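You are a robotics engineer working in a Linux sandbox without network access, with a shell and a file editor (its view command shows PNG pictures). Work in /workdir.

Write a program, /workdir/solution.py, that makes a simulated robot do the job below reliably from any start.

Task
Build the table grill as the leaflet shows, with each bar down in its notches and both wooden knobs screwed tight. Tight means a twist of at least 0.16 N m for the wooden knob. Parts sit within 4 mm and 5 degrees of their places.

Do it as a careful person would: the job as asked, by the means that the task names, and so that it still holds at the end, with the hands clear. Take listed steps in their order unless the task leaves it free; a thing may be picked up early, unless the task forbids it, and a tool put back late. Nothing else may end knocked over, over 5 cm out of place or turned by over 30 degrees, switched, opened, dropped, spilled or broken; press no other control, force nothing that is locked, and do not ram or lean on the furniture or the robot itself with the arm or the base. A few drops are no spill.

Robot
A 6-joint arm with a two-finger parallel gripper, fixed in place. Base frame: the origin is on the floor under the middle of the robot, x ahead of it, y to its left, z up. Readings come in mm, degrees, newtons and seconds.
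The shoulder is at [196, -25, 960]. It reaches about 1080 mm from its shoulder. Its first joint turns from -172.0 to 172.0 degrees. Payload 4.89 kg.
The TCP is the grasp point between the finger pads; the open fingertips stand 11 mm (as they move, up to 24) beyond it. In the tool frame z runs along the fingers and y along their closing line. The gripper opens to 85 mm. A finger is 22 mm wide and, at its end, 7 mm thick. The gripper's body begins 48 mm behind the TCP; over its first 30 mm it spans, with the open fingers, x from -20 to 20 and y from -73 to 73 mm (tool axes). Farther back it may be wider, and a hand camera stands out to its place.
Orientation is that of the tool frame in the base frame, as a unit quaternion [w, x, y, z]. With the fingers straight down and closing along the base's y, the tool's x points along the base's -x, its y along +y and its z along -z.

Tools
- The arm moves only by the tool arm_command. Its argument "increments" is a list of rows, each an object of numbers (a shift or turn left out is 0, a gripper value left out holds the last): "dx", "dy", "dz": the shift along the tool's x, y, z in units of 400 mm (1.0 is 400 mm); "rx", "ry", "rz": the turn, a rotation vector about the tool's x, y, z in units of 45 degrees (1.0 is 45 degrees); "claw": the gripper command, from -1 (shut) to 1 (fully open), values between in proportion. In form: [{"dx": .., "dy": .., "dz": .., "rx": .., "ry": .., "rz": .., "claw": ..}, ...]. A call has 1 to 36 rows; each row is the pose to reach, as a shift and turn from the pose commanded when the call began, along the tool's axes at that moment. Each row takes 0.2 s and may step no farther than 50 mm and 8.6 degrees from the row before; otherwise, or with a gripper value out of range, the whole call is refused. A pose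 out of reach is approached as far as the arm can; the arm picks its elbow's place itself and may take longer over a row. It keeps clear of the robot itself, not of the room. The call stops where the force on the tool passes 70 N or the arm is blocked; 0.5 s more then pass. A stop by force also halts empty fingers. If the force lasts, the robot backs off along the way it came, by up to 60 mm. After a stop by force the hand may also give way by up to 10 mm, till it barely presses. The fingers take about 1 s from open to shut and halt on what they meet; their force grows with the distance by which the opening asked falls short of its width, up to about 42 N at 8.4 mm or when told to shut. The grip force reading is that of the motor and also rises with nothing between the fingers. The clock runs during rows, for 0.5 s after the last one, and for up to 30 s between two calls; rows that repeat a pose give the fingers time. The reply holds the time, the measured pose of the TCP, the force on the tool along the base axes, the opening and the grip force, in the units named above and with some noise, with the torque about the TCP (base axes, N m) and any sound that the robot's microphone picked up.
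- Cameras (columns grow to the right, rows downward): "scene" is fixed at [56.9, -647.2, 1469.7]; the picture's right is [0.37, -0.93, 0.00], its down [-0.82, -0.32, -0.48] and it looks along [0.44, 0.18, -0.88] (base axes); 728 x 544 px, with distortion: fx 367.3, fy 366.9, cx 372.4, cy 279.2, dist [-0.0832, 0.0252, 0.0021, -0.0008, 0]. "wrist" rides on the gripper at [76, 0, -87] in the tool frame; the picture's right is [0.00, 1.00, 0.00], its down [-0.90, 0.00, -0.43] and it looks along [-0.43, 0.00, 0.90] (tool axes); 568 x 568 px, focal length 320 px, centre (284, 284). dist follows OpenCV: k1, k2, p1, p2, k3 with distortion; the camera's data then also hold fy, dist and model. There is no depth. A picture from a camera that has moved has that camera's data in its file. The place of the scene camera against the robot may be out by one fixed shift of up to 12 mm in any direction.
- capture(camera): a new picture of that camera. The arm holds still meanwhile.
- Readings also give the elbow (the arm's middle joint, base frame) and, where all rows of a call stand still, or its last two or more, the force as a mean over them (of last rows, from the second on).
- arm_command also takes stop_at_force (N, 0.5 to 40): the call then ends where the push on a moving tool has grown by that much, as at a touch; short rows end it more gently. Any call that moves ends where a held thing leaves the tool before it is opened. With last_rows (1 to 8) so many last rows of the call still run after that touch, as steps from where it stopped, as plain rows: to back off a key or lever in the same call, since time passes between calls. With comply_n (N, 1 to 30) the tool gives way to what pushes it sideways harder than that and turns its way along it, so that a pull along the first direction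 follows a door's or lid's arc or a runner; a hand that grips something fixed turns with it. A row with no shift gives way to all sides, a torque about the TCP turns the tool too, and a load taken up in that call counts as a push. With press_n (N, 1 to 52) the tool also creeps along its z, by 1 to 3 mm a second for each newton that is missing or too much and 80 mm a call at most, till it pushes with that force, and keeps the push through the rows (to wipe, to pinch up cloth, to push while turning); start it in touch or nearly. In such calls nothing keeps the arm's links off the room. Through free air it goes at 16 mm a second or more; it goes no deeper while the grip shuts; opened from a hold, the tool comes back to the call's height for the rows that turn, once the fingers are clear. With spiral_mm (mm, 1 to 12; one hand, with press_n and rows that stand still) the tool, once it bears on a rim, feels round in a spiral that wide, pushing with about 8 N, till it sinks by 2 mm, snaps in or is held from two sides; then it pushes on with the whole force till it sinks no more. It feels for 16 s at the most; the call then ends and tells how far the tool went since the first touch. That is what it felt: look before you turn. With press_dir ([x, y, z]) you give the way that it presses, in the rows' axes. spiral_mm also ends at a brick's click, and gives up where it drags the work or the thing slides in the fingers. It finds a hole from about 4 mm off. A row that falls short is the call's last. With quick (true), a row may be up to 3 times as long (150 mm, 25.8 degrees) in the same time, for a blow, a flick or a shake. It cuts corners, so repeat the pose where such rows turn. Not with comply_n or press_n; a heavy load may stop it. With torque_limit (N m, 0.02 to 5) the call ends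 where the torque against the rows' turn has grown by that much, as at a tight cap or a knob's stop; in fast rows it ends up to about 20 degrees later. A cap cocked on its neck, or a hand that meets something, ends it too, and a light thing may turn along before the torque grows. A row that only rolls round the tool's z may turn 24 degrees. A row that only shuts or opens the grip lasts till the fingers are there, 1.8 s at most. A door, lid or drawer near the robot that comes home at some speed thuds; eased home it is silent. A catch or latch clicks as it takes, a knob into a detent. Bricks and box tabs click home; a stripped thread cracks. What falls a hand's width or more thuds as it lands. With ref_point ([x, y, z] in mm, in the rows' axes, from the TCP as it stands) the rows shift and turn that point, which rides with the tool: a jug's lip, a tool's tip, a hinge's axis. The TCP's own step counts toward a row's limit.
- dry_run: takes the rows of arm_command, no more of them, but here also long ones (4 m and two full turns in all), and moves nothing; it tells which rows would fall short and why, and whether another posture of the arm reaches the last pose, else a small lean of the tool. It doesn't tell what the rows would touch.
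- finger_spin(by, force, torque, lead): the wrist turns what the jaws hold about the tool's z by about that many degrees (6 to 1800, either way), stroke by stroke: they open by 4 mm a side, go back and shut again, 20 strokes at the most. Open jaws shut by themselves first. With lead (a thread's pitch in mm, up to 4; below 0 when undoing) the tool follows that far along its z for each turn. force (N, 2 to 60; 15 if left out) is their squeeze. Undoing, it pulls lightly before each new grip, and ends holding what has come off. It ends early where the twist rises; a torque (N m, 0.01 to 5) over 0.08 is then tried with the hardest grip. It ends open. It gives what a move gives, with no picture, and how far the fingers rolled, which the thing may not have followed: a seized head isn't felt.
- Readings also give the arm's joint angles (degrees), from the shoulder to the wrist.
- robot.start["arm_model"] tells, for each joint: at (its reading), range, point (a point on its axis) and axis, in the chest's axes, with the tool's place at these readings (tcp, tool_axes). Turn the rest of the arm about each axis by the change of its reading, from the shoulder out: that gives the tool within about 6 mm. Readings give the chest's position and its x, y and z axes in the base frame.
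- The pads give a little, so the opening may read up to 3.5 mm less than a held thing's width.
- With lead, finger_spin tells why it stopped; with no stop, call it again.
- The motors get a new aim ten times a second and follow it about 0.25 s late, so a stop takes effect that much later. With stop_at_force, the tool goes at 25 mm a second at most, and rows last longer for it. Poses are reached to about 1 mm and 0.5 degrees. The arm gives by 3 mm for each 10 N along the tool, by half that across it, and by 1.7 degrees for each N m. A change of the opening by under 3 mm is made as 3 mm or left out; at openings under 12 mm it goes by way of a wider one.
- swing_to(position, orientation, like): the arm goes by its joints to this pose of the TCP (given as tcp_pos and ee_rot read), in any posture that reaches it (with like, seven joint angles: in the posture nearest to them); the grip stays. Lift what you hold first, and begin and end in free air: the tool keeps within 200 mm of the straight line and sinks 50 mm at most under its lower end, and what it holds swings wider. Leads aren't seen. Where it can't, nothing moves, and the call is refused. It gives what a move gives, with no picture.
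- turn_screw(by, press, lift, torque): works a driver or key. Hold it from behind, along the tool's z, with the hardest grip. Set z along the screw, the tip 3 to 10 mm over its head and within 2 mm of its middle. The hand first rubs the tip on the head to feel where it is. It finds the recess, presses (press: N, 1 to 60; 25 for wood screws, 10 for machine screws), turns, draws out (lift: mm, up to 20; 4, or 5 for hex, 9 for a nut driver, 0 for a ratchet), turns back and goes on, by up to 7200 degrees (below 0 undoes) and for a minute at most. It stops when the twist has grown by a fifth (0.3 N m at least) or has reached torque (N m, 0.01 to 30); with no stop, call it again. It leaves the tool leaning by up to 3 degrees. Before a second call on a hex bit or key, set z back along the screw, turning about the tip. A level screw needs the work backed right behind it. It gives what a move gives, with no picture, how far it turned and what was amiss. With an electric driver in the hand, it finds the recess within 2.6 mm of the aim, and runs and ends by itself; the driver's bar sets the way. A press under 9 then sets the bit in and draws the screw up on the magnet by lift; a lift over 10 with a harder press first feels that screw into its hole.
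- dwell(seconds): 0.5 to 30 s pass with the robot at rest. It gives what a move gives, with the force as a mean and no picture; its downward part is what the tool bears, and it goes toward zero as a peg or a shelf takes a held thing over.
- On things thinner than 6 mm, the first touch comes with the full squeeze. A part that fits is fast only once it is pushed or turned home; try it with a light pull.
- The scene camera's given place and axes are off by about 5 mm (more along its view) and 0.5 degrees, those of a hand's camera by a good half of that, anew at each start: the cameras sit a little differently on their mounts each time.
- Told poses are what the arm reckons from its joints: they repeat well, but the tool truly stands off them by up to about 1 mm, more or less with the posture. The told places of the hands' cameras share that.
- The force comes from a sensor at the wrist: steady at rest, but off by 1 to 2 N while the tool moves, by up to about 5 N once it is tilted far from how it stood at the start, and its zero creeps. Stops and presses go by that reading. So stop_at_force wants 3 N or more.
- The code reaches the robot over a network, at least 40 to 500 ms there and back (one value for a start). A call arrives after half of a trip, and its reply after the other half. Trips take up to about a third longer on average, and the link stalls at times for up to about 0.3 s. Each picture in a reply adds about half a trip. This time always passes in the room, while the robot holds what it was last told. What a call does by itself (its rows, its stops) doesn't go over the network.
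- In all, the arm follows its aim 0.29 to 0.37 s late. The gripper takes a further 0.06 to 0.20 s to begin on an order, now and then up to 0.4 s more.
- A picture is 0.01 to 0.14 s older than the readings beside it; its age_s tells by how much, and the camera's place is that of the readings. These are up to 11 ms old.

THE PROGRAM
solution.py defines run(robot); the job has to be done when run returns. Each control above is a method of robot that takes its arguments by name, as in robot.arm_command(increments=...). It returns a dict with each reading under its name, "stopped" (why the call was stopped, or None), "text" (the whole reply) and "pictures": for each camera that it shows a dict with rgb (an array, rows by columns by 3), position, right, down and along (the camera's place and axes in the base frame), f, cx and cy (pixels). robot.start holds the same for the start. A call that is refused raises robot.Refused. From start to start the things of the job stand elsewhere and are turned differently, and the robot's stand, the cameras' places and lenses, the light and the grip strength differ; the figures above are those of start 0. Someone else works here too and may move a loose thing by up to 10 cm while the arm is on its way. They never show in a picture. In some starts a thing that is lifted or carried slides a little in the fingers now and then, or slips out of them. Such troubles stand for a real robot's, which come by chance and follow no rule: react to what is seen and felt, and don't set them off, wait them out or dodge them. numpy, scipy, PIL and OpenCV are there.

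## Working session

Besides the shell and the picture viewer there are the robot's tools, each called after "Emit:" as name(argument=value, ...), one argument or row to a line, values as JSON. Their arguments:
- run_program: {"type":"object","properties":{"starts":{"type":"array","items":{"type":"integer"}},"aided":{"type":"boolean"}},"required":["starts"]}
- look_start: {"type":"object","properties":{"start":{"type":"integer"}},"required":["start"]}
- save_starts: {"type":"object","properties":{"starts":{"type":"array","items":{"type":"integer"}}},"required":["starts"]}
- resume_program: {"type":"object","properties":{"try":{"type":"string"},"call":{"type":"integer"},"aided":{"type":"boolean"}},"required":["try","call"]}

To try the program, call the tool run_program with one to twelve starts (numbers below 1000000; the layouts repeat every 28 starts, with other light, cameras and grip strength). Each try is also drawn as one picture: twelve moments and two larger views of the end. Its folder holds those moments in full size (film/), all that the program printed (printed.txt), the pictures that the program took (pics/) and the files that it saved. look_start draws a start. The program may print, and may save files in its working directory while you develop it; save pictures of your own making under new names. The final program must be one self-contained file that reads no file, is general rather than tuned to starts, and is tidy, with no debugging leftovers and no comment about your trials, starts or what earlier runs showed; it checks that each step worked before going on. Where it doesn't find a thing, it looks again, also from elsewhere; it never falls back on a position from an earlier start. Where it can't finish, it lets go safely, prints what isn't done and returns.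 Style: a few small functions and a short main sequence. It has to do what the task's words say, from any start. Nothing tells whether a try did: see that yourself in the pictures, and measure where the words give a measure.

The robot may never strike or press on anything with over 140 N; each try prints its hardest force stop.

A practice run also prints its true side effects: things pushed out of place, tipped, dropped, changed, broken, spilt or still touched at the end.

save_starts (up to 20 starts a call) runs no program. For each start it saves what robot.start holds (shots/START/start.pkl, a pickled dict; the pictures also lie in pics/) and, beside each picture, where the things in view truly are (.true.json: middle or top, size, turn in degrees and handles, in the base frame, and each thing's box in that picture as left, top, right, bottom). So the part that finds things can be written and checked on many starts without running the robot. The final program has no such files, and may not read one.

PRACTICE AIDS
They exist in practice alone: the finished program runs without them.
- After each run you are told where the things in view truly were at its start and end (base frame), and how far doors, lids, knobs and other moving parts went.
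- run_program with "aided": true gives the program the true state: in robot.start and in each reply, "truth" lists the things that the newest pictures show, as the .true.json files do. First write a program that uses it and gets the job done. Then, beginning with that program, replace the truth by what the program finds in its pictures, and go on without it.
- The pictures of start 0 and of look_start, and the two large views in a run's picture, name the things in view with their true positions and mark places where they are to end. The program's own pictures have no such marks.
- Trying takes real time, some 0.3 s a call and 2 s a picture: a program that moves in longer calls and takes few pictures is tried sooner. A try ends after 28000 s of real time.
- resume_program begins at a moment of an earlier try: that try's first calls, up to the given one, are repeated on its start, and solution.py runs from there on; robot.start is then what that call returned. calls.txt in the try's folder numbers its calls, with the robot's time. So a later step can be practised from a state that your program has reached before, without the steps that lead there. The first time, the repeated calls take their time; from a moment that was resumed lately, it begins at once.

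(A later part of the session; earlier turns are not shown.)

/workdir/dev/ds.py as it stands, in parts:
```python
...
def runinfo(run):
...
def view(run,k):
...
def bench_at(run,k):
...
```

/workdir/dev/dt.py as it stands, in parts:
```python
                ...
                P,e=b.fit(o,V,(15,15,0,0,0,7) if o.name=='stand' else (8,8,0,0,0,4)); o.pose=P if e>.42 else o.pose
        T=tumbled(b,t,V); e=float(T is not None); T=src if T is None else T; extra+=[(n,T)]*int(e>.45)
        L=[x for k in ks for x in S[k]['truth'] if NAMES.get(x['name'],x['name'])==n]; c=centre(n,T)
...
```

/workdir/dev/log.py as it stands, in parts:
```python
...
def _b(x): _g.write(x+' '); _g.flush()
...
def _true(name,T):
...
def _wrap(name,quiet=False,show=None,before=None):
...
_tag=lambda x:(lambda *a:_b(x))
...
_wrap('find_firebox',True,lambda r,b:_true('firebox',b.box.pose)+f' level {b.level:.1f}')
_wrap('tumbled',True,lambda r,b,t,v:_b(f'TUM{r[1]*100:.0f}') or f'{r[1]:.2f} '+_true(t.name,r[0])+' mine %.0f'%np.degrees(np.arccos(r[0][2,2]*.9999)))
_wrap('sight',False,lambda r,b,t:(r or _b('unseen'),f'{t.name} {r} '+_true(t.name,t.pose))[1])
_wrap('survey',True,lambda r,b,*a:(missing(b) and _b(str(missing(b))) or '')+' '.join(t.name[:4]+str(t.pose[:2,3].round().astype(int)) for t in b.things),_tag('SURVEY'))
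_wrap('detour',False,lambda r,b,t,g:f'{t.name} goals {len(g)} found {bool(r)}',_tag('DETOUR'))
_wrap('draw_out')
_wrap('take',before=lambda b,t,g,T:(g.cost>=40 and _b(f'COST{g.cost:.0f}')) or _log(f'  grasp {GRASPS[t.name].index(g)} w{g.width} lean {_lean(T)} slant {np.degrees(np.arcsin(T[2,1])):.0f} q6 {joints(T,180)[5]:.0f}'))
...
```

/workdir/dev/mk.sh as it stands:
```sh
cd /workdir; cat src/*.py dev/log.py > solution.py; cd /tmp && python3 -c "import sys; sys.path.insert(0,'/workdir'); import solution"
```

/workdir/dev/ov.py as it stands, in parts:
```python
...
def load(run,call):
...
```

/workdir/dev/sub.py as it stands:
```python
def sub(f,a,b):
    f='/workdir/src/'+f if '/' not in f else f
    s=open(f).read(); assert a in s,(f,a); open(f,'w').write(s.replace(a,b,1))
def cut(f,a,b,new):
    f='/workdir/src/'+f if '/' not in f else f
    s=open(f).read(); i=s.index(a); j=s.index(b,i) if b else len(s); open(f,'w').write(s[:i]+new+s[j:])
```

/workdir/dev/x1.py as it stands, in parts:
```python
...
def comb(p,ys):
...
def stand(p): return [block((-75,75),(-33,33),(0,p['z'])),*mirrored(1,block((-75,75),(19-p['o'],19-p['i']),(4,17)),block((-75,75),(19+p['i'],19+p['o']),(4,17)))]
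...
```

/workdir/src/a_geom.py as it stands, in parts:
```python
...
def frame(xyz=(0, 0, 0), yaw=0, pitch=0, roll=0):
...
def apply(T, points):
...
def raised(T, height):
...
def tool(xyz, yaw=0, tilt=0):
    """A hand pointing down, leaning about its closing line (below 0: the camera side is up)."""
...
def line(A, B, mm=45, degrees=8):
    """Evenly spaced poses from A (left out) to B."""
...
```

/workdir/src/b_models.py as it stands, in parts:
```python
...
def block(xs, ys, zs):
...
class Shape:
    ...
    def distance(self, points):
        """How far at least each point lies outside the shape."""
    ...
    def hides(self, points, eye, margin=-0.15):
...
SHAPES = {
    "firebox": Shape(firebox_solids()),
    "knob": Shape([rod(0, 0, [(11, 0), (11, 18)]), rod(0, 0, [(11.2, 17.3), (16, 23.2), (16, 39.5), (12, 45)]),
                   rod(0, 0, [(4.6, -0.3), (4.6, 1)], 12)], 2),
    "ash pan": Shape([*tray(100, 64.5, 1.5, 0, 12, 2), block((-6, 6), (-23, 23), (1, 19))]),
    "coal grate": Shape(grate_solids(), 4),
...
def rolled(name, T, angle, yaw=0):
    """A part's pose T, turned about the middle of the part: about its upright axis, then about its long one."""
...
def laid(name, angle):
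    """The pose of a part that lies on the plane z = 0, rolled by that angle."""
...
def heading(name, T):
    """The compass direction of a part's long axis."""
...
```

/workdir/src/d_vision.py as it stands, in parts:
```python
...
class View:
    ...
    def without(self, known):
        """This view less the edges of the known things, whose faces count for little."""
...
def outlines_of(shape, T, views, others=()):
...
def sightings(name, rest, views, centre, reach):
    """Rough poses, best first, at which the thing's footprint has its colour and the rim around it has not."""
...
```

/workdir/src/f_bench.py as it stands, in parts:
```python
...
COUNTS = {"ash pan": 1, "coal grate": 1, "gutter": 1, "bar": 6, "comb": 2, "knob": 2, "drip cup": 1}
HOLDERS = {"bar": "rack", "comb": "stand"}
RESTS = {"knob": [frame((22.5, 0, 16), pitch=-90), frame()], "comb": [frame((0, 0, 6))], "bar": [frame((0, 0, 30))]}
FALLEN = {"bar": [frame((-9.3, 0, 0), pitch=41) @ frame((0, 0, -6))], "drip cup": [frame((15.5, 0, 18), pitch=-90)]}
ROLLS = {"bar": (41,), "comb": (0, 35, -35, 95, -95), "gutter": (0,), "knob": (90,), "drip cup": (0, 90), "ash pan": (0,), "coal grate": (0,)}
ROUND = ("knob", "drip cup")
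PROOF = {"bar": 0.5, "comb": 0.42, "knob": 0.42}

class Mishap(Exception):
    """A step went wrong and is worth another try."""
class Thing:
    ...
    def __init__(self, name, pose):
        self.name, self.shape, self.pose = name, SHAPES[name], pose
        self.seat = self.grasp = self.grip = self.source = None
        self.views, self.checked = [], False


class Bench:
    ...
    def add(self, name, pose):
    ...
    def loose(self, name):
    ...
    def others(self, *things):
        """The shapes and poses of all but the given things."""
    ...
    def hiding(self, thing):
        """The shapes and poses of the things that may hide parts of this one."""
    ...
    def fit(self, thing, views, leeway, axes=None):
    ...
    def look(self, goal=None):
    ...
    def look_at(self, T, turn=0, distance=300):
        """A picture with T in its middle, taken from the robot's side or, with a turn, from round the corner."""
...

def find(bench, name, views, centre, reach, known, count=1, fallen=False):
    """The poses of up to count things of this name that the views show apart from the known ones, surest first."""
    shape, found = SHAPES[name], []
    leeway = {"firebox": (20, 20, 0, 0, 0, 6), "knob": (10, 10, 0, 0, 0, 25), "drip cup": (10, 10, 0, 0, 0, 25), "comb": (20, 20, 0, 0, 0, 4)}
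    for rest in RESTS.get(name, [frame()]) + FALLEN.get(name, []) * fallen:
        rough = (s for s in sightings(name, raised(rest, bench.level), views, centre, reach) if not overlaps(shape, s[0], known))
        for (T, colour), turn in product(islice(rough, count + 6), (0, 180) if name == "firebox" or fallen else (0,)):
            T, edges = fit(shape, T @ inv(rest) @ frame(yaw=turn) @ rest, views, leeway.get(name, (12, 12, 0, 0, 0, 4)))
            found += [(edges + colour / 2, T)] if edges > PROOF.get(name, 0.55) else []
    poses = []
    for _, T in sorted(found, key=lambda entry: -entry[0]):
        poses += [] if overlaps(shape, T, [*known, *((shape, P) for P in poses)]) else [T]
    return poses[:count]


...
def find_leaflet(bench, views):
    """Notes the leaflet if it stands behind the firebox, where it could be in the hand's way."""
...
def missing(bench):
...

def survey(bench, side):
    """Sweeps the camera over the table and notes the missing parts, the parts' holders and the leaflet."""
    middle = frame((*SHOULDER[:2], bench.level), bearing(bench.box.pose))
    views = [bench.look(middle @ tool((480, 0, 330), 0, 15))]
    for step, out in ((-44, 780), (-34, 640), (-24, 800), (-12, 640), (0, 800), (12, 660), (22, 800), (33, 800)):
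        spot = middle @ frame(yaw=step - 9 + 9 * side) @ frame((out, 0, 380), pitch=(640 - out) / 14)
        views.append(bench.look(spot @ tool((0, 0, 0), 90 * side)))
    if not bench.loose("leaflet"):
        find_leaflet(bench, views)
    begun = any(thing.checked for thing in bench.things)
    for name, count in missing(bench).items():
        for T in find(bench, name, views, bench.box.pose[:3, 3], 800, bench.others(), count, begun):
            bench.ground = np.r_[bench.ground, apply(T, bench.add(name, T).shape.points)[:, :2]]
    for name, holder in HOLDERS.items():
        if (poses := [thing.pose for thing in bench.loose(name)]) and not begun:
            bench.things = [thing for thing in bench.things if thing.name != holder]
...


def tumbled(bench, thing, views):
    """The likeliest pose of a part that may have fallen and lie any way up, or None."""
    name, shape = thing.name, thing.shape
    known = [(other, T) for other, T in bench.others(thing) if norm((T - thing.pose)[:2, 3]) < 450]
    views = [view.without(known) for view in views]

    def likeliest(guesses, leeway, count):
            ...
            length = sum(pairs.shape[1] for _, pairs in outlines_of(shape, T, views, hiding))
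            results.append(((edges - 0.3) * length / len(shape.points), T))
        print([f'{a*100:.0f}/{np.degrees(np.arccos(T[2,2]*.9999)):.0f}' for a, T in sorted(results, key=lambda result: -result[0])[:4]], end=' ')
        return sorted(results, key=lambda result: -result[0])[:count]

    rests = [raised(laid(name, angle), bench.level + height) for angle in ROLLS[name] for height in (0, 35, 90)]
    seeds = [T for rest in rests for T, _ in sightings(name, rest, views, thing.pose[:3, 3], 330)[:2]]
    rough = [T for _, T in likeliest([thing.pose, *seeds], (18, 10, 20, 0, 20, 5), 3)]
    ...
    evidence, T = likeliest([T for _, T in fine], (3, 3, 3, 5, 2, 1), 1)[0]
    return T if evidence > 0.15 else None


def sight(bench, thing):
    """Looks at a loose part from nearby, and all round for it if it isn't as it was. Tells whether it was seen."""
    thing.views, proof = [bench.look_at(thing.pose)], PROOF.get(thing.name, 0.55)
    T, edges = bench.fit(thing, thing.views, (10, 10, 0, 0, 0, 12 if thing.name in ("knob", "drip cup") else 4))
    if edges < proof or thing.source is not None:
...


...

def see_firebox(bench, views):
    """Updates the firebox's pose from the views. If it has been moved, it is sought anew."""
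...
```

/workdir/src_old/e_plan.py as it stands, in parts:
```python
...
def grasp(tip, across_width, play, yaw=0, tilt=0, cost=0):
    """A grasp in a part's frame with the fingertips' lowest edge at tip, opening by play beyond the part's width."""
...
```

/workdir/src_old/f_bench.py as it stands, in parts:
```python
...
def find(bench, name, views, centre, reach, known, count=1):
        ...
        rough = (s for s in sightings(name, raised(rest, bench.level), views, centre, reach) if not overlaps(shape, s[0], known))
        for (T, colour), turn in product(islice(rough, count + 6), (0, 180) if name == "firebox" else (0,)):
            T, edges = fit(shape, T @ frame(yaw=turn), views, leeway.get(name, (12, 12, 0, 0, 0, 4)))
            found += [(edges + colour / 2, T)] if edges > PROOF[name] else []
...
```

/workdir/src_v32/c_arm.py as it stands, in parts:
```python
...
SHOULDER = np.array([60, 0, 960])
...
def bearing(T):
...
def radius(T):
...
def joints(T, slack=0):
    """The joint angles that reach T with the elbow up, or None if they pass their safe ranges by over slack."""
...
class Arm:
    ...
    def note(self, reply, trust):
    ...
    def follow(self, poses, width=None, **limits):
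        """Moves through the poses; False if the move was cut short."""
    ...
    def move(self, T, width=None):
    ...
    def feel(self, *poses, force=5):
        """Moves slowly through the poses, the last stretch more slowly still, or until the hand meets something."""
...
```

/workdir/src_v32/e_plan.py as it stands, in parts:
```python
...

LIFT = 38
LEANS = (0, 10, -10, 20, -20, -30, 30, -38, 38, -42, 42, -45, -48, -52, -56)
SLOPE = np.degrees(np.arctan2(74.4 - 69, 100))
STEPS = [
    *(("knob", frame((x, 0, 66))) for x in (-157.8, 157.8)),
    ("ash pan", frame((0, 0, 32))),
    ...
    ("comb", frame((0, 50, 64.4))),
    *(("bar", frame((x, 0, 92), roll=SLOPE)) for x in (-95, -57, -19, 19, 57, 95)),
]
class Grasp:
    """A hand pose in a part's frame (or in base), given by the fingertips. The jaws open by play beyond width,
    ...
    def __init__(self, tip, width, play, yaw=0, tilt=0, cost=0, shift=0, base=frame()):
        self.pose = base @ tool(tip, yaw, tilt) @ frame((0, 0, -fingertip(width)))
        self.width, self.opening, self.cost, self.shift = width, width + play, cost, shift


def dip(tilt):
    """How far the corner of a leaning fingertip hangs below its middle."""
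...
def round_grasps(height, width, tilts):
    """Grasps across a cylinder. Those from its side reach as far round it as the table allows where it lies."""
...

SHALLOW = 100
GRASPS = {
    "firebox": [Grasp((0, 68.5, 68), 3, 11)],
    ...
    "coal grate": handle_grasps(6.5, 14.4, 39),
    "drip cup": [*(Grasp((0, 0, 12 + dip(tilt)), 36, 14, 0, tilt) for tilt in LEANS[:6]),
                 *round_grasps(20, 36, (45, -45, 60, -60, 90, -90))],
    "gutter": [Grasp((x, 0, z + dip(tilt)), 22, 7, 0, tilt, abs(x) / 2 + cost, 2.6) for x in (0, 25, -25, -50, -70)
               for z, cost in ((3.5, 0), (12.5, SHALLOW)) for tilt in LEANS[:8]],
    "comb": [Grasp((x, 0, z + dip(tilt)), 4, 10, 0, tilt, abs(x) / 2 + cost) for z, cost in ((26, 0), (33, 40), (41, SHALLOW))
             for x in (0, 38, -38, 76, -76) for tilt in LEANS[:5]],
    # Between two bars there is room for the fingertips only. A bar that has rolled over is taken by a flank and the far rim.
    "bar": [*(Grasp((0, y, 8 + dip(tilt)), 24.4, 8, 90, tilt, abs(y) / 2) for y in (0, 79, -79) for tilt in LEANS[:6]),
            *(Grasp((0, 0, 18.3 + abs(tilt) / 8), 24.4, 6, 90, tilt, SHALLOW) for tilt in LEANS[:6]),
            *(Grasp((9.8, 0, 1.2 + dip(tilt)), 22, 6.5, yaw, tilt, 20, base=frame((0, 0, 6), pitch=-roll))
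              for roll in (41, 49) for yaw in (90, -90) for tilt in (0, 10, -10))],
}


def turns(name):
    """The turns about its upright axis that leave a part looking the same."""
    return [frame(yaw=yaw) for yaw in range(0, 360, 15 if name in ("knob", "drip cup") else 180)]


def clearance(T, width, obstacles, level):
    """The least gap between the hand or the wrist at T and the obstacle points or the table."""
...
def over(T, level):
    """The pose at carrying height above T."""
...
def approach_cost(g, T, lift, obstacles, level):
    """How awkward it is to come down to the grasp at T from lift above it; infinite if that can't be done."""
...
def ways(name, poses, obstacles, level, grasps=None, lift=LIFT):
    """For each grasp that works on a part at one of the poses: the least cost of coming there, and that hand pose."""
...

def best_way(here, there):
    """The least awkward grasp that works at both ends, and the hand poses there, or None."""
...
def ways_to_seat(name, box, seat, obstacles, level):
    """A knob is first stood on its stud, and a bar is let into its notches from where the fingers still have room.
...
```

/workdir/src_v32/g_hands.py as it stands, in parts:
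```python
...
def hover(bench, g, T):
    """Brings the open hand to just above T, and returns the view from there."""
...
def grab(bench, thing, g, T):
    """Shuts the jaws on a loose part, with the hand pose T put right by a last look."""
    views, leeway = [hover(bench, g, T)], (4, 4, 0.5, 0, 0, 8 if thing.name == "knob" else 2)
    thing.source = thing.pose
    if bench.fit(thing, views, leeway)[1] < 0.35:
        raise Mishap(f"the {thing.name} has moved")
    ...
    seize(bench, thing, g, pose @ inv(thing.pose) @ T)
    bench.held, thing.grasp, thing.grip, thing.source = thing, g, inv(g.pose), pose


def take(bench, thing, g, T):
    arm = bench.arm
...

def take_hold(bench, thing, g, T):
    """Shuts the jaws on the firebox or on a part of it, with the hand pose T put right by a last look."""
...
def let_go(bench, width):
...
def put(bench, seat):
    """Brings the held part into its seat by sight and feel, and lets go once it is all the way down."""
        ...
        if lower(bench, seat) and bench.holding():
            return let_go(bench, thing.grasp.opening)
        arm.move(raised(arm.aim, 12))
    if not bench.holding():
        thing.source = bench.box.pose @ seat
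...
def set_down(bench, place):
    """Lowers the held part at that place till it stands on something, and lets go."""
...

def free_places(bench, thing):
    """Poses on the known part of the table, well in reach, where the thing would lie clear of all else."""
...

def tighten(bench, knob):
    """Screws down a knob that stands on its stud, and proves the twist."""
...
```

```bash
cd /workdir; export OMP_NUM_THREADS=1 OPENBLAS_NUM_THREADS=1; cat > dev/e.py <<'E'
from sub import *
# ---- planner
sub('e_plan.py','''        self.width, self.opening, self.cost, self.shift = width, width + play, cost, shift
''','''        self.width, self.opening, self.cost, self.shift, self.spot = width, width + play, cost, shift, (*tip[:2], width)
''')
sub('e_plan.py','''SHALLOW = 100
''','''def lying_grasps(name, angles, offsets, height, play, tilts, shift=0):
    """Grasps across a long part that lies rolled by one of the angles."""
    grasps = []
    for angle, x in product(angles, offsets):
        rest = frame(yaw=-heading(name, frame())) @ laid(name, angle)
        points = apply(rest, SHAPES[name].points)
        ys = points[abs(points[:, 0] - x) < 11.5, 1]
        grasps += [Grasp((x, (ys.min() + ys.max()) / 2, height + dip(tilt)), np.ptp(ys), play, yaw, tilt, SHALLOW + abs(x) / 2, shift, inv(rest))
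                   for yaw in (0, 180) for tilt in tilts]
    return grasps


''')
sub('e_plan.py','LIFT = 38\n','LIFT = 38\nSHALLOW = 100\nSCOOP = 30\nNOTCHES = (-95, -57, -19, 19, 57, 95)\n')
sub('e_plan.py','for x in (-95, -57, -19, 19, 57, 95))','for x in NOTCHES)')
cut('e_plan.py','    "drip cup": [','def turns','''    "drip cup": [*(Grasp((0, 0, 12 + dip(tilt)), 36, 14, 0, tilt) for tilt in LEANS[:6]),
                 *round_grasps(20, 36, (45, -45, 60, -60, 90, -90)), *round_grasps(8, 36, (130, -130))],
    "gutter": [*(Grasp((x, 0, z + dip(tilt)), 22, 7, 0, tilt, abs(x) / 2 + cost, 2.6) for x in (0, 25, -25, -50, -70)
                 for z, cost in ((3.5, 0), (12.5, SHALLOW)) for tilt in LEANS[:8]),
               *lying_grasps("gutter", (90, 180), (0, 45, -45), 11, 20, (0, 20), 9.5)],
    # A comb that lies flat is taken by its edges and laid over a rim, where the wide open jaws can scoop it up.
    "comb": [*(Grasp((x, 0, z + dip(tilt)), 4, 10, 0, tilt, abs(x) / 2 + cost) for z, cost in ((26, 0), (33, 40), (41, SHALLOW))
               for x in (0, 38, -38, 76, -76) for tilt in LEANS[:5]),
             *(Grasp((x, 0, 26), 4, 52, 0, tilt, abs(x) / 2 + 90) for x in (0, 38, -38) for tilt in (0, 20, -20)),
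             *lying_grasps("comb", range(66, 115, 8), (0, 38, -38, 95, -95), 0.8, 10, (0,), 3.5)],
    # Between two bars there is room for the fingertips only. A bar that has rolled over is taken by a flank and the far rim.
    "bar": [*(Grasp((0, y, 8 + dip(tilt)), 24.4, 8, 90, tilt, abs(y) / 2) for y in (0, 40, -40, 79, -79) for tilt in LEANS[:6]),
            *(Grasp((0, y, 18.3 + abs(tilt) / 8), 24.4, 6, 90, tilt, SHALLOW + abs(y) / 2) for y in (0, 30, -30) for tilt in LEANS[:6]),
            *lying_grasps("bar", (41, 180), (0, 50, -50), 1, 8, (0, 20)), *lying_grasps("bar", (131,), (0,), 8, 8, (0, 20))],
}


''')
sub('e_plan.py','''def best_way(''','''def picks(name, pose, obstacles, level, grasps=None, skew=0):
    """The ways to take a part at that pose. The closing jaws may turn it by skew, right a bar, or raise a comb."""
    if name == "comb" and pose[2, 2] < 0.5:
        scooped = ways(name, [pose @ frame(roll=-SCOOP * np.sign(pose[2, 1]))], np.r_[obstacles, apply(pose, SHAPES[name].skin)], level, grasps)
        return {**scooped, **ways(name, [pose], obstacles, level, grasps)}
    poses = [pose @ frame(yaw=yaw) for yaw in {skew, -skew}]
    if name == "bar" and pose[2, 2] > 0.85:
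        poses = [max((rolled(name, pose, angle) for angle in range(-30, 31)), key=lambda T: T[2, 2])]
    found = ways(name, poses, obstacles, level, grasps)
    if name == "comb" and not found:
        return ways(name, [rolled(name, pose, angle) for angle in (4, -4, 8, -8)], obstacles, level, grasps)
    return found


def best_way(''')
# ---- bench
sub('f_bench.py','''FALLEN = {"bar": [frame((-9.3, 0, 0), pitch=41) @ frame((0, 0, -6))], "drip cup": [frame((15.5, 0, 18), pitch=-90)]}
''','')
cut('f_bench.py','ROLLS =','ROUND','ROLLS = {"knob": (90, 0), "drip cup": (0, 90), "gutter": (0, 90), "bar": (41,), "comb": (0, 35, -35, 95, -95)}\n')
sub('f_bench.py','"knob": 0.42}','"knob": 0.42, "rack": 0.38}')
sub('f_bench.py','self.views, self.checked = [], False','self.views, self.missed, self.checked = [], [], False')
sub('f_bench.py','count=1, fallen=False','count=1')
sub('f_bench.py',' + FALLEN.get(name, []) * fallen','')
sub('f_bench.py','if name == "firebox" or fallen else','if name == "firebox" else')
sub('f_bench.py','''fit(shape, T @ inv(rest) @ frame(yaw=turn) @ rest, views''','''fit(shape, T @ frame(yaw=turn), views''')
cut('f_bench.py','def survey','def tumbled','''def sweep(bench, side):
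    """Views from all over the table, with the hand turned to one side."""
    middle = frame((*SHOULDER[:2], bench.level), bearing(bench.box.pose))
    views = [bench.look(middle @ tool((480, 0, 330), 0, 15))]
    for step, out in ((-44, 780), (-34, 640), (-24, 800), (-12, 640), (0, 800), (12, 660), (22, 800), (33, 800)):
        spot = middle @ frame(yaw=step - 9 + 9 * side) @ frame((out, 0, 380), pitch=(640 - out) / 14)
        views.append(bench.look(spot @ tool((0, 0, 0), 90 * side)))
    return views


def find_holder(bench, name, views):
    """Notes the holder in which the loose parts of this name stand."""
    holder, poses = HOLDERS[name], [thing.pose for thing in bench.loose(name)]
    middle = frame((*np.mean(poses, 0)[:2, 3], bench.level), heading(name, poses[0]) - heading(name, frame()))
    thing = next(iter(bench.loose(holder)), None) or bench.add(holder, middle)
    steps = range(len(poses) - COUNTS[name], COUNTS[name] - len(poses) + 1)
    guesses = [middle @ frame((19 * k, 0, 0) if name == "bar" else (0, 19 * k, 0)) for k in steps]
    results = [fit(thing.shape, T, views, (8, 8, 0, 0, 0, 3), others=bench.hiding(thing)) for T in (thing.pose, *guesses)]
    thing.pose = max(results, key=lambda result: result[1])[0]


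def survey(bench, side):
    """Sweeps the camera over the table and notes the missing parts, their holders and the leaflet."""
    views = sweep(bench, side)
    if not bench.loose("leaflet"):
        find_leaflet(bench, views)
    for name, count in missing(bench).items():
        for T in find(bench, name, views, bench.box.pose[:3, 3], 800, bench.others(), count):
            bench.ground = np.r_[bench.ground, apply(T, bench.add(name, T).shape.points)[:, :2]]
        if name in HOLDERS and bench.loose(name):
            find_holder(bench, name, views)


''')
sub('f_bench.py','def tumbled(bench, thing, views):','def tumbled(bench, thing, views, reach):')
sub('f_bench.py','[:2, 3]) < 450]','[:2, 3]) < reach + 120]')
sub('f_bench.py','ROLLS[name] for','ROLLS.get(name, (0,)) for')
sub('f_bench.py','thing.pose[:3, 3], 330)[:2]]','thing.pose[:3, 3], reach)[:2]]')
sub('f_bench.py','length / len(shape.points), T','length ** 0.75, T')
sub('f_bench.py','evidence > 0.15','evidence > 16')
cut('f_bench.py',"        print([f'{a*100","        return sorted",'')
cut('f_bench.py','def sight(','def see_firebox','''def confirm(bench, thing, views, leeway=10):
    """Whether the views show the thing about where it was. Its pose is then put right."""
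    T, edges = bench.fit(thing, views, (leeway, leeway, 0, 0, 0, 12 if thing.name in ROUND else 0.4 * leeway))
    if seen := edges > PROOF.get(thing.name, 0.55):
        thing.pose = T
    return seen


def confirm_around(bench, thing):
    """Puts right the poses of the parts like this one that lie near it, and of their holder."""
    for other in [*bench.loose(thing.name), *bench.loose(HOLDERS.get(thing.name))]:
        if other is not thing and norm((other.pose - thing.pose)[:2, 3]) < 130:
            seen = confirm(bench, other, thing.views, 12 if other.name != "stand" else 18)
            if not seen and other.name != thing.name and len(thing.views) > 1:
                find_holder(bench, thing.name, thing.views)


def sight(bench, thing):
    """Looks at a loose part from nearby, and from all round if it isn't as it was. Tells whether it was seen."""
    for _ in range(3):
        thing.views, before = [bench.look_at(thing.pose)], thing.pose
        if thing.source is None and confirm(bench, thing, thing.views):
            confirm_around(bench, thing)
            return True
        thing.source = before
        thing.views += [bench.look_at(before, turn) for turn in (-80, 80)]
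        confirm_around(bench, thing)
        if (T := tumbled(bench, thing, thing.views, 330)) is None:
            return False
        thing.pose = T
        if norm((T - before)[:2, 3]) < 70:
            thing.source = None
            return True
    return False


def seek(bench, thing):
    """Searches the whole table for a part that has gone astray. Tells whether it was seen."""
    for side in (1, -1):
        if (T := tumbled(bench, thing, sweep(bench, side), 700)) is not None:
            thing.pose = T
            if sight(bench, thing):
                return True
    return False


def in_order(bench, name):
    """The loose parts of this name: first any that has been disturbed, then the least hemmed in and nearest."""
    def rank(thing):
        gaps = [norm((other.pose - thing.pose)[:2, 3]) for other in (bench.box, *bench.loose(name))]
        return thing.source is None, thing.pose[2, 2] > 0.99, sum(gap < 43 for gap in gaps), gaps[0]
    return sorted(bench.loose(name), key=rank)


def sighted(bench, name):
    """Yields the loose parts of this name as they are seen."""
    for side in (1, -1):
        if name in missing(bench):
            survey(bench, side)
    yield from (thing for thing in in_order(bench, name) if sight(bench, thing) or seek(bench, thing))


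''')
# ---- hands
sub('g_hands.py','''    thing.source = thing.pose
    if bench.fit''','''    thing.source, thing.missed = thing.pose, [*thing.missed, g.spot]
    if bench.fit''')
sub('g_hands.py','''thing.source = thing, g, inv(g.pose), pose
''','''thing.source = thing, g, inv(g.pose), pose
    thing.missed = []
''')
cut('g_hands.py','def take(','def take_hold','''def way_out(bench, thing):
    """The shifts, up and then level, that free a part from under other things."""
    points = bench.obstacles(thing)
    gaps = thing.shape.distance(apply(inv(thing.source), points))
    points = points[(gaps > 2) & (gaps < 120)]
    for length, height, yaw in product((0, 12, 25, 40, 60), (2, 19), range(0, 360, 30)):
        shifts = [frame((0, 0, height)), frame(yaw=yaw) @ frame((length, 0, height), -yaw)]
        way = [shift @ thing.source for shift in line(*shifts, 4)]
        covered = thing.shape.hides(apply(inv(way[-1]), points), apply(inv(way[-1]), (*way[-1][:2, 3], -1e5)), 0.5).any()
        if not covered and all((thing.shape.distance(apply(inv(T), points)) > 0).all() for T in way):
            return shifts if length else []
    return []


def take(bench, thing, g, T):
    arm = bench.arm
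    grab(bench, thing, g, T)
    if shifts := way_out(bench, thing):
        arm.feel(*(shift @ arm.aim for shift in shifts), force=10)
    if not arm.follow([*line(arm.aim, raised(arm.aim, LIFT), 10), *line(raised(arm.aim, LIFT), over(arm.aim, bench.level))]):
        raise Mishap(f"the {thing.name} didn't come up")


''')
sub('g_hands.py','''    let_go(bench, thing.grasp.opening)
    thing.pose = place
''','''    let_go(bench, thing.grasp.opening)
    thing.pose = thing.source = place
''')
cut('g_hands.py','def free_places','def tighten','''def free_places(bench, thing, angle):
    """Poses on the known part of the table, well in reach, where the thing, rolled by the angle, would lie clear of all else."""
    rim, taken = ConvexHull(bench.ground).equations, bench.obstacles(thing)[::3, :2]
    rest, found = raised(laid(thing.name, angle), bench.level), []
    for step, out, yaw in product(range(-45, 46, 3), range(560, 861, 30), range(0, 360, 45)):
        T = frame((*SHOULDER[:2], 0), bearing(bench.box.pose) + step) @ frame((out, 0, 0), yaw) @ rest
        points = apply(T, thing.shape.points[::15])[:, :2]
        beyond = (points @ rim[:, :2].T + rim[:, 2]).max()
        if beyond < 0.3 * np.ptp(points, axis=0).min() and (room := cdist(points, taken).min()) > 15:
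            found.append((norm(T[:2, 3] - thing.pose[:2, 3]) / 10 - min(room, 70) + 2 * max(beyond, 0), T))
    return [T for _, T in sorted(found, key=lambda place: place[0])[:40]]


def free_notches(bench, bar):
    """Poses in the rack's free notches, nearest first: in the row or drawn out of it."""
    rack = bench.loose("rack")[0]
    taken = bench.obstacles(bar, rack)
    notches = sorted(product(NOTCHES, (0, 28, -28)), key=lambda at: norm(apply(rack.pose, (*at, 30)) - bar.pose[:3, 3]) + abs(at[1]))
    return [T for x, y in notches if bar.shape.distance(apply(inv(T := rack.pose @ frame((x, y, 30))), taken)).min() > 5]


def places(bench, thing):
    """Poses, best first, at which a part may be laid down for a new grasp."""
    name = thing.name
    if name == "comb":
        flat = frame((0, 0, 55), roll=-90)
        return [rack.pose @ frame(yaw=yaw) @ frame((0, 64 + 12 * (yaw % 180 > 0), 0)) @ flat
                for rack in bench.loose("rack") for yaw in range(0, 360, 90) if len(bench.loose("bar")) == COUNTS["bar"]]
    on_table = [T for angle in ROLLS.get(name, (0,)) for T in free_places(bench, thing, angle)]
    if name == "bar":
        notches = free_notches(bench, thing)
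        return [*notches, *on_table, *(raised(rolled(name, T, 180), 10) for T in notches)]
    return on_table


def detour(bench, thing, goals):
    """A way to lay the part where one of the grasps for its seat can take it or, if it lies upside down, to turn it part way.
    If need be, a long part is let go of before it is rolled all the way, and any other is taken askew."""
    name, obstacles, level = thing.name, bench.obstacles(thing), bench.level
    long, options = name in ("bar", "comb", "gutter"), places(bench, thing) if goals else []
    for give in (0, 10, 20, 30, 38):
        starts = fresh_picks(bench, thing, obstacles, 0 if long else give)
        for place in options:
            poses = [raised(rolled(name, place, angle), give / 5) for angle in {give, -give}] if long else [place]
            way = best_way(starts, ways(name, poses, obstacles, level, starts))
            if way and (thing.pose[2, 2] < -0.8 or picks(name, place, obstacles, level, goals)):
                return way


def fresh_picks(bench, thing, obstacles, skew=0):
    """The ways to take the thing, with those made dearer that have failed on it."""
    found = picks(thing.name, thing.pose, obstacles, bench.level, skew=skew)
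    return {g: (cost + 70 * thing.missed.count(g.spot), T) for g, (cost, T) in found.items()}


def hop(bench, bar, starts, goals):
    """Nips a bar and moves it to the next notch or out of its row, where the fingers can reach well down. Tells whether it did."""
    arm, obstacles, level = bench.arm, bench.obstacles(bar), bench.level
    for place in free_notches(bench, bar):
        shift = frame(place[:3, 3] - bar.pose[:3, 3])
        nips = {g: way for g, way in starts.items() if approach_cost(g, shift @ way[1], LIFT, obstacles, level) < np.inf}
        if norm(shift[:2, 3]) < 55 and abs(shift[2, 3]) < 3 and bar.pose[2, 2] > 0.99 and nips and picks("bar", place, obstacles, level, goals):
            grab(bench, bar, *best_way(nips, nips)[:2])
            shift = frame((*(place - bar.source)[:2, 3], 0))
            height = 19 if abs(shift[:3, 3] @ place[:3, 0]) > 5 else 9
            up = raised(arm.aim, height)
            kept = arm.follow([*line(arm.aim, up, 10), up, *line(up, shift @ up, 10), shift @ up, *line(shift @ up, raised(shift @ up, 2 - height), 10)])
            let_go(bench, bar.grasp.opening)
            bar.pose, bar.source = place, None if kept else place
            return True
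    return False


def bring(bench, name, seat):
    """Takes the next part of this name to its seat, or, if no one firm grasp does for that, part of the way."""
    for thing in sighted(bench, name):
        obstacles = bench.obstacles(thing)
        starts, goals = fresh_picks(bench, thing, obstacles), ways_to_seat(name, bench.box.pose, seat, obstacles, bench.level)
        direct, way = best_way(starts, goals), None
        if not direct or (name == "bar" and direct[0].cost >= SHALLOW):
            firm = [g for g in goals if g.cost < SHALLOW or name != "bar"]
            if name == "bar" and hop(bench, thing, starts, firm):
                return
            way = detour(bench, thing, firm)
        if way or direct:
            g, start, goal = way or direct
            take(bench, thing, g, start)
            if way:
                return set_down(bench, goal @ inv(g.pose))
            put(bench, inv(bench.box.pose) @ goal @ inv(g.pose))
            thing.seat, thing.views = seat, [bench.look()]
            return
    raise Mishap(f"no {name} could be found and grasped")


''')
sub('dev/log.py',"_wrap('draw_out')","_wrap('hop',False,lambda r,*a:_b('HOP'*r) or str(r)); _wrap('seek',before=_tag('SEEK')); _wrap('find_holder',True,lambda r,b,n,v:str(b.loose(HOLDERS[n])[0].pose[:2,3]))")
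cut('dev/log.py',"_wrap('tumbled'","_wrap('sight'","_wrap('tumbled',True,lambda r,b,t,v,*a:(lambda x:_b('TUM '+x) or x)('none' if r is None else _true(t.name,r).replace(' ','')+'/%.0f'%np.degrees(np.arccos(r[2,2]*.9999))))\n")
sub('dev/dt.py','tumbled(b,t,V)','tumbled(b,t,V,330)')
E
python3 dev/e.py; sh dev/mk.sh; cat dev/sim.py; cat > dev/x7.py <<'E'
from lib import *
for lean in (45,56,62,68):
    for r in range(1000,1300,5):
        g=Grasp((0,0,dip(lean)+4),0,0,0,lean); T=frame((60+r,0,750))@g.pose
        if joints(T) is None: break
        c=clearance(T,0,np.array([[0,0,700.]]),750)
    print(lean,r,round(c,1))
E
python3 dev/x7.py
```

```text
# geometry-only run through the whole job for each layout
from p1 import *
def job(s):
    th,B=layout(s); t0=time.time(); b=Bench.__new__(Bench); b.things=[]; b.held=None; b.level=750
    for n,T in th: b.add(n,T)
    b.box=next(t for t in b.things if t.name=='firebox')
    b.ground=np.vstack([apply(T,SHAPES[n].points)[:,:2] for n,T in th if n not in('firebox','leaflet','rack','stand')])
    out=f'{s}:'; L=lambda T:'%.0f'%np.degrees(np.arccos(-T[2,2]*.99999))
    if not in_reach(outward(b.box.pose,1)):
        g=nearer_place(b); out+=' NODRAG' if g is None else ' drag%.0f'%norm((g-b.box.pose)[:2,3]); b.box.pose=b.box.pose if g is None else g
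    for name,seat in STEPS:
        if len(sys.argv)>2 and name.split()[-1] not in sys.argv[2].split(',') :
            th=sorted(b.loose(name),key=lambda t:norm((t.pose-b.box.pose)[:2,3]))
            if th: th[0].seat=seat
            continue
        for _ in range(3):
            way=None
            for t in in_order(b,name):
                obs=b.obstacles(t); goals=ways_to_seat(name,b.box.pose,seat,obs,750)
                direct=best_way(ways(name,[t.pose],obs,750,goals),goals)
                way=direct or detour(b,t,goals)
                if way: break
                out+=f' [{name} goals {len(goals)}]'
            if not way: out+=f' FAIL {name}'; break
            g,a,z=way
            if direct:
                if g.cost>=40 or max(int(L(a)),int(L(z)))>25: out+=f' {name.split()[-1][:3]}{L(a)}>{L(z)}'+(f'C{g.cost:.0f}' if g.cost>=40 else '')
                t.seat=seat; break
            out+=f' ({name.split()[-1][:3]} {L(a)}>{L(z)} w{g.width})'; t.pose=z@inv(g.pose)
        if name=='knob' and not ways('knob',[b.box.pose@raised(seat,8)],b.obstacles(t),750,GRASPS['knob'][:2]): out+=' NOSPIN'
    return out+f' t={time.time()-t0:.0f}'
if __name__=='__main__':
    from multiprocessing import Pool
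    for r in Pool(2).imap(job,eval(sys.argv[1])): print(r,flush=True)
45 1080 4.0
56 1090 -17.0
62 1090 -31.2
68 1085 -56.9
```

```bash
cd /workdir; export OMP_NUM_THREADS=1 OPENBLAS_NUM_THREADS=1; cat > dev/e.py <<'E'
from sub import *
sub('g_hands.py','''def bring(''','''def haul(bench, thing):
    """Slides a flat part that is out of reach nearer, with the shut fingers pressing on it. Tells whether it did."""
    arm, obstacles, ahead = bench.arm, bench.obstacles(thing), frame(thing.pose[:3, 3], bearing(thing.pose))
    spots = apply(thing.pose, (thing.shape.points.max(0) - 14) * block((-1, -0.5, 0, 0.5, 1), (-1, 0, 1), (0,)) + (0, 0, 4 + dip(42)))
    presses = [Grasp(spot, 0, 0, bearing(ahead), 42) for spot in spots if radius(frame(spot)) < radius(ahead) - 30]
    presses = [g for g in presses if approach_cost(g, g.pose, LIFT, obstacles, bench.level) < np.inf]
    for length, turn in product((radius(ahead) - 970, 70, 40), (0, 20, -20, 40, -40, 60, -60)):
        shift = frame(-length * (ahead @ frame(yaw=turn))[:3, 0])
        way = [apply(T, thing.shape.points[::3])[:, :2] for T in line(thing.pose, shift @ thing.pose, 10)]
        if presses and cdist(np.vstack(way), obstacles[::2, :2]).min() > 5:
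            g = min(presses, key=lambda g: norm(np.cross(g.pose[:3, 3] - ahead[:3, 3], shift[:3, 3])))
            hover(bench, g, g.pose)
            arm.feel(raised(g.pose, 12), raised(g.pose, -8))
            arm.follow(line(arm.aim, shift @ arm.aim, 4), press_n=12, press_dir=(-arm.aim[2, :3]).tolist())
            arm.note(arm.reply, 1)
            arm.move(raised(arm.aim, 25))
            thing.pose = thing.source = shift @ thing.pose
            return True
    return False


def bring(''')
sub('g_hands.py','''            thing.seat, thing.views = seat, [bench.look()]
            return
''','''            thing.seat, thing.views = seat, [bench.look()]
            return
        if name in ("ash pan", "coal grate") and haul(bench, thing):
            return
''')
sub('dev/log.py',"_wrap('seek'","_wrap('haul',before=_tag('HAUL')); _wrap('seek'")
cut('dev/sim.py','''                direct=best_way''','''                if way: break''','''                starts=fresh_picks(b,t,obs); direct=best_way(starts,goals)
                way=direct or detour(b,t,goals)
''')
E
python3 dev/e.py; sh dev/mk.sh; grep -n "grate" runs/032_start14/log.txt | cut -c1-150 | sed -n 3,12p; python3 dev/resume.py 032_start14 135 3; grep -E "^ *13[3-6]" runs/032_start14/calls.txt | cut -c1-100
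```

```text
100:132  636 sight coal grate True true[-1.9  0.8 -0.9] tilt0 cpu0
101:132  636 detour coal grate goals 16 found True cpu2
103:132  636 take coal grate  
104:135  644   fit coal grate 1 4 0.34 [-2.5  3.6  0.3 -0.   0.  -0.4]  true[13.6 59.1 -0.1] tilt0
105:135  644 !! MISHAP take the coal grate has moved
106:135  644 build_in coal grate 
107:138  651   fit coal grate 1 10 0.30 [ 0.9 12.4 -0.  -0.   0.   1.4]  true[16.3 76.3 -0.9] tilt0
108:142  663 find coal grate true[-1.   1.  -0.9] tilt0 cpu4
109:142  663   fit coal grate 3 2 0.79 [-0.2 -0.3  0.5 -0.1  0.1  0. ]  true[-0.8  1.3 -1.4] tilt0
111:142  663 sight coal grate True true[-0.8  1.3 -1.4] tilt0 cpu9
133 642.7 s arm_command
134 644.4 s arm_command
135 644.6 s capture
136 646.5 s arm_command
```

Emit:
resume_program(
  try="032_start14",
  call=136,
  aided=true,
)

```text
start 14: the program ran to its end; ended at 729 s after 16 calls; force stops 0; side effects: none; picture: runs/034_start14/film.png
truly, at the start (base frame, mm): grill firebox middle [887.0, 190.0, 793.0], turned -80.0 degrees; ash pan middle [732.0, 504.0, 759.0], turned -77.0 degrees; coal grate middle [974.0, 528.0, 760.0], turned -14.0 degrees; notched comb middle [660.0, 186.0, 781.0], turned -104.0 degrees; notched comb middle [696.0, 176.0, 781.0], turned -104.0 degrees; grill bar middle [869.0, -99.0, 791.0], turned -90.0 degrees; grill bar middle [870.0, -137.0, 791.0], turned -90.0 degrees; grill bar middle [870.0, -175.0, 791.0], turned -90.0 degrees; grill bar middle [870.0, -213.0, 791.0], turned -90.0 degrees; grill bar middle [870.0, -251.0, 791.0], turned -90.0 degrees; grill bar middle [870.0, -289.0, 791.0], turned -90.0 degrees; drip cup middle [701.0, -34.0, 765.0], turned -123.0 degrees; fat gutter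 middle [636.0, -230.0, 759.0], turned -99.0 degrees; wooden knob middle [705.0, -181.0, 766.0], turned 69.0 degrees; wooden knob middle [711.0, -288.0, 766.0], turned 166.0 degrees; comb stand middle [678.0, 181.0, 758.0], turned -104.0 degrees
truly, at the end (base frame, mm): grill firebox middle [878.0, 188.0, 793.0], turned -79.0 degrees; ash pan middle [904.0, 195.0, 791.0], turned -79.0 degrees; coal grate middle [993.0, 616.0, 760.0], turned -13.0 degrees; notched comb middle [660.0, 186.0, 781.0], turned -104.0 degrees; notched comb middle [696.0, 176.0, 781.0], turned -104.0 degrees; grill bar middle [869.0, -99.0, 791.0], turned -90.0 degrees; grill bar middle [870.0, -137.0, 791.0], turned -90.0 degrees; grill bar middle [870.0, -175.0, 791.0], turned -90.0 degrees; grill bar middle [870.0, -213.0, 791.0], turned -90.0 degrees; grill bar middle [870.0, -251.0, 791.0], turned -90.0 degrees; grill bar middle [870.0, -289.0, 791.0], turned -90.0 degrees; drip cup middle [701.0, -34.0, 765.0], turned -123.0 degrees; fat gutter middle [636.0, -230.0, 759.0], turned -99.0 degrees; wooden knob middle [873.0, 348.0, 839.0], turned 137.0 degrees; wooden knob middle [932.0, 38.0, 839.0], turned -92.0 degrees; firelighter box middle [1195.0, 620.0, 805.0], turned -83.0 degrees
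Setback: no coal grate could be found and grasped
Setback: no coal grate could be found and grasped
aborted
```

```bash
cd /workdir; export OMP_NUM_THREADS=1 OPENBLAS_NUM_THREADS=1; cut -c1-150 runs/034_start14/log.txt | head -14; cat > dev/x7.py <<'E'
from ds import *
S=runinfo('034_start14')[0]; b=bench_at('034_start14',max(S)); thing=b.loose('coal grate')[0]
obstacles, ahead = b.obstacles(thing), frame(thing.pose[:3, 3], bearing(thing.pose))
spots = apply(thing.pose, (thing.shape.points.max(0) - 14) * block((-1, -0.5, 0, 0.5, 1), (-1, 0, 1), (0,)) + (0, 0, 4 + dip(42)))
for s in spots:
    if radius(frame(s))<1090:
        g=Grasp(s,0,0,bearing(ahead),42); T=g.pose
        print(round(radius(frame(s))),joints(T,180),joints(raised(T,38)) is not None,joints(over(T,750),3) is not None,clearance(T,0,obstacles,750),approach_cost(g,T,38,obstacles,750))
for turn in (0, 20, -20, 40, -40, 60, -60):
    shift = frame(-70 * (ahead @ frame(yaw=turn))[:3, 0])
    way = [apply(T, thing.shape.points[::3])[:, :2] for T in line(thing.pose, shift @ thing.pose, 10)]
    print(turn,cdist(np.vstack(way), obstacles[::2, :2]).min())
E
python3 dev/x7.py
```

```text
  0    0 build_in coal grate 
  3  653   fit coal grate 1 10 0.30 [ 0.9 12.6 -0.  -0.  -0.   1.4]  true[16.3 76.2 -0.9] tilt0
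  7  665 tumbled true[-0.91.416.]tilt0/179 cpu16
 13  698 tumbled true[-0.41.715.4]tilt0/179 cpu21
 13  698 sight coal grate True true[-0.4  1.7 15.4] tilt0 cpu37
 13  698 detour coal grate goals 16 found False cpu2
 13  698 haul coal grate
 13  698 !! MISHAP build_in no coal grate could be found and grasped
 13  698 build_in coal grate 
 16  728   fit coal grate 1 10 0.82 [-0.  -0.1 -0.   0.   0.   0. ]  true[-0.3  1.8 15.4] tilt0
 16  728 sight coal grate True true[-0.3  1.8 15.4] tilt0 cpu0
 16  728 detour coal grate goals 16 found False cpu2
 16  728 haul coal grate
 16  728 !! MISHAP build_in no coal grate could be found and grasped
1081 [ 22.6  95.9   0.  137.4  82.8  -8. ] False True -99 inf
1046 [ 24.5  81.4  30.7 153.8  84.1  -6.6] True True -12.742956999739476 inf
1084 [ 27.1  95.9   0.  137.7  85.8  -4.6] False True -99 inf
1013 [ 26.6  74.8  45.1 161.8  85.5  -5. ] True True -12.584284437902625 inf
1051 [ 29.2  83.1  27.3 152.3  87.2  -3.1] True True -13.05858936249956 inf
0 153.7551023432227
20 140.34625834584247
-20 173.3789958457438
40 132.82741897326414
-40 196.72308261679166
60 129.0437841850867
-60 203.27084123219308
```

```bash
cd /workdir; export OMP_NUM_THREADS=1 OPENBLAS_NUM_THREADS=1; cat > dev/e.py <<'E'
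from sub import *
cut('f_bench.py','def tumbled','def confirm(','''def tumbled(bench, thing, views, reach):
    """The likeliest pose of a part that may have fallen and lie any way up, or None."""
    name, shape = thing.name, thing.shape
    known = [(other, T) for other, T in bench.others(thing) if norm((T - thing.pose)[:2, 3]) < reach + 120]
    views = [view.without(known) for view in views]

    def likeliest(guesses, leeway, count, sunk):
        results = []
        for T in guesses:
            hiding = [(other, P) for other, P in known if norm((P - T)[:2, 3]) < 200]
            T, edges = fit(shape, T, views, leeway, frame(apply(T, shape.middle), heading(name, T)), hiding)
            length = sum(pairs.shape[1] for _, pairs in outlines_of(shape, T, views, hiding))
            results.append(((edges - 0.3) * length ** 0.75 if apply(T, shape.points)[:, 2].min() > bench.level - sunk else -99, T))
        return sorted(results, key=lambda result: -result[0])[:count]

    rests = [raised(laid(name, angle), bench.level + height) for angle in ROLLS.get(name, (0,)) for height in (0, 35, 90)]
    seeds = [T for rest in rests for T, _ in sightings(name, rest, views, thing.pose[:3, 3], reach)[:2]]
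    poses = [T for _, T in likeliest([thing.pose, *seeds], (18, 10, 20, 0, 20, 5), 3, 20)]
    if name in ROUND:
        sides = [(0, 0), (180, 0), *((90, yaw) for yaw in range(0, 360, 30))]
        poses = [rolled(name, frame(apply(T, shape.middle) - shape.middle), *side) for T in poses for side in sides]
    else:
        poses = [rolled(name, T, angle) for T in poses for angle in (range(0, 360, 20) if name in LONG else (0, 10, -10))]
    poses = [T for _, T in likeliest(poses, (8, 8, 8, 8, 8, 15) if name in ROUND else (8, 6, 8, 10, 4, 2), 4, 5)]
    evidence, T = likeliest(poses, (3, 3, 3, 5, 2, 1), 1, 4)[0]
    return T if evidence > 16 else None


''')
sub('f_bench.py','ROUND = ("knob", "drip cup")\n','')
sub('e_plan.py','LIFT = 38\n','ROUND, FLAT, LONG = ("knob", "drip cup"), ("ash pan", "coal grate"), ("gutter", "comb", "bar")\nLIFT = 38\n')
sub('e_plan.py','name in ("knob", "drip cup")','name in ROUND')
sub('g_hands.py','name in ("ash pan", "coal grate")','name in FLAT')
sub('g_hands.py','name in ("bar", "comb", "gutter")','name in LONG')
E
python3 dev/e.py; python3 dev/resume.py 032_start14 135 3
```

```text
(no output)
```

Emit:
resume_program(
  try="032_start14",
  call=136,
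  aided=true,
)

```text
start 14: the program ran to its end; ended at 1337 s after 293 calls; force stops 0; side effects: none; picture: runs/035_start14/film.png
truly, at the start (base frame, mm): grill firebox middle [887.0, 190.0, 793.0], turned -80.0 degrees; ash pan middle [732.0, 504.0, 759.0], turned -77.0 degrees; coal grate middle [974.0, 528.0, 760.0], turned -14.0 degrees; notched comb middle [660.0, 186.0, 781.0], turned -104.0 degrees; notched comb middle [696.0, 176.0, 781.0], turned -104.0 degrees; grill bar middle [869.0, -99.0, 791.0], turned -90.0 degrees; grill bar middle [870.0, -137.0, 791.0], turned -90.0 degrees; grill bar middle [870.0, -175.0, 791.0], turned -90.0 degrees; grill bar middle [870.0, -213.0, 791.0], turned -90.0 degrees; grill bar middle [870.0, -251.0, 791.0], turned -90.0 degrees; grill bar middle [870.0, -289.0, 791.0], turned -90.0 degrees; drip cup middle [701.0, -34.0, 765.0], turned -123.0 degrees; fat gutter middle [636.0, -230.0, 759.0], turned -99.0 degrees; wooden knob middle [705.0, -181.0, 766.0], turned 69.0 degrees; wooden knob middle [711.0, -288.0, 766.0], turned 166.0 degrees; comb stand middle [678.0, 181.0, 758.0], turned -104.0 degrees
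truly, at the end (base frame, mm): grill firebox middle [876.0, 186.0, 793.0], turned -77.0 degrees; ash pan middle [901.0, 193.0, 791.0], turned -76.0 degrees; coal grate middle [902.0, 191.0, 813.0], turned -77.0 degrees; notched comb middle [949.0, 203.0, 839.0], turned 103.0 degrees; notched comb middle [851.0, 179.0, 834.0], turned 103.0 degrees; grill bar middle [879.0, 284.0, 853.0], turned -76.0 degrees; grill bar middle [887.0, 247.0, 853.0], turned -76.0 degrees; grill bar middle [895.0, 210.0, 853.0], turned -76.0 degrees; grill bar middle [904.0, 173.0, 853.0], turned -76.0 degrees; grill bar middle [913.0, 136.0, 853.0], turned -76.0 degrees; grill bar middle [921.0, 99.0, 853.0], turned -76.0 degrees; drip cup middle [806.0, 169.0, 793.0], turned -98.0 degrees; fat gutter middle [807.0, 169.0, 827.0], turned -77.0 degrees; wooden knob middle [865.0, 345.0, 839.0], turned 139.0 degrees; wooden knob middle [936.0, 37.0, 839.0], turned -90.0 degrees; comb stand middle [679.0, 181.0, 758.0], turned -104.0 degrees
The grill is built.
```

```bash
cd /workdir; cut -c1-200 runs/035_start14/brief.txt; grep -A12 " haul" runs/035_start14/log.txt | cut -c1-150 | head -9; grep -E "fit firebox" runs/035_start14/log.txt | awk '{print $1,$7}' | tr '\n' ' ' | cut -c1-10; python3 - <<'E'
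import pickle
S=pickle.load(open('/workdir/runs/035_start14/states.pkl','rb')); last=None
for k,s in S.items():
    for t in s['truth']:
        if 'firebox' in t['name'] and (t['centre'],t['yaw'])!=last: last=(t['centre'],t['yaw']); print(k,last)
E
```

```text
0 grate: TUM true[-0.91.4-1.6]tilt0/1 TUM true[-0.51.5-2.2]tilt0/1 DETOUR HAUL 
20 grate: TUM true[-0.91.1-1.]tilt0/1 z53.4 
45 cup: z28.4 
64 gutter: z66.9 
83 comb: SLID70/78(-1,-1,-3,0,1,0) SP[-2.0,0.2,-8.6] z58.8 
103 comb: H75/81(-1,0,-3,0,0,0) SP[-2.7,1.9,-1.0] z63.3 
123 bar: z31.4 HOP 
134 bar: H76/81(0,-1,-2,0,-1,0) z101.8 
153 bar: z31.6 HOP 
164 bar: z101.5 
183 bar: z31.7 HOP 
194 bar: z102.1 
213 bar: z31.9 HOP 
224 bar: z102.4 
243 bar: z31.6 HOP 
254 bar: z102.4 
273 bar: T(1,1,4;-0) SLID56/77(0,0,1,0,0,0) z101.4 
END 293 t1337 cpu87
 
 13  688 haul coal grate
 17  710     arm_co stop_a=5 [920.6 567.2 778.8] F [0.6 1.8 0.7] Mz -0.06 w 0.0 row 22: the force on the tool
 18  718     arm_co press_=12 [802.9 489.  778.8] F [ 5.6  4.8 11.6] Mz -0.09 w 0.0 
 19  719     arm_co press_=12 [799.  486.7 778.3] F [ 4.4  2.9 13. ] Mz -0.08 w 0.0 
 20  720 build_in coal grate 
 21  722     arm_co [797.8 486.1 795.6] F [ 0.5  1.5 -0.1] Mz -0.08 w 8.0 
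 29  741 tumbled true[-0.91.1-1.]tilt0/1 cpu6
 29  741 sight coal grate True true[-0.9  1.1 -1. ] tilt0 cpu6
 29  741   grasp 3 w14.4 lean 20 slant 0 q6 -43
38 0.75 45
3 ([878.0, 188.0, 793.0], -79.0)
120 ([876.0, 186.0, 793.0], -77.0)
```

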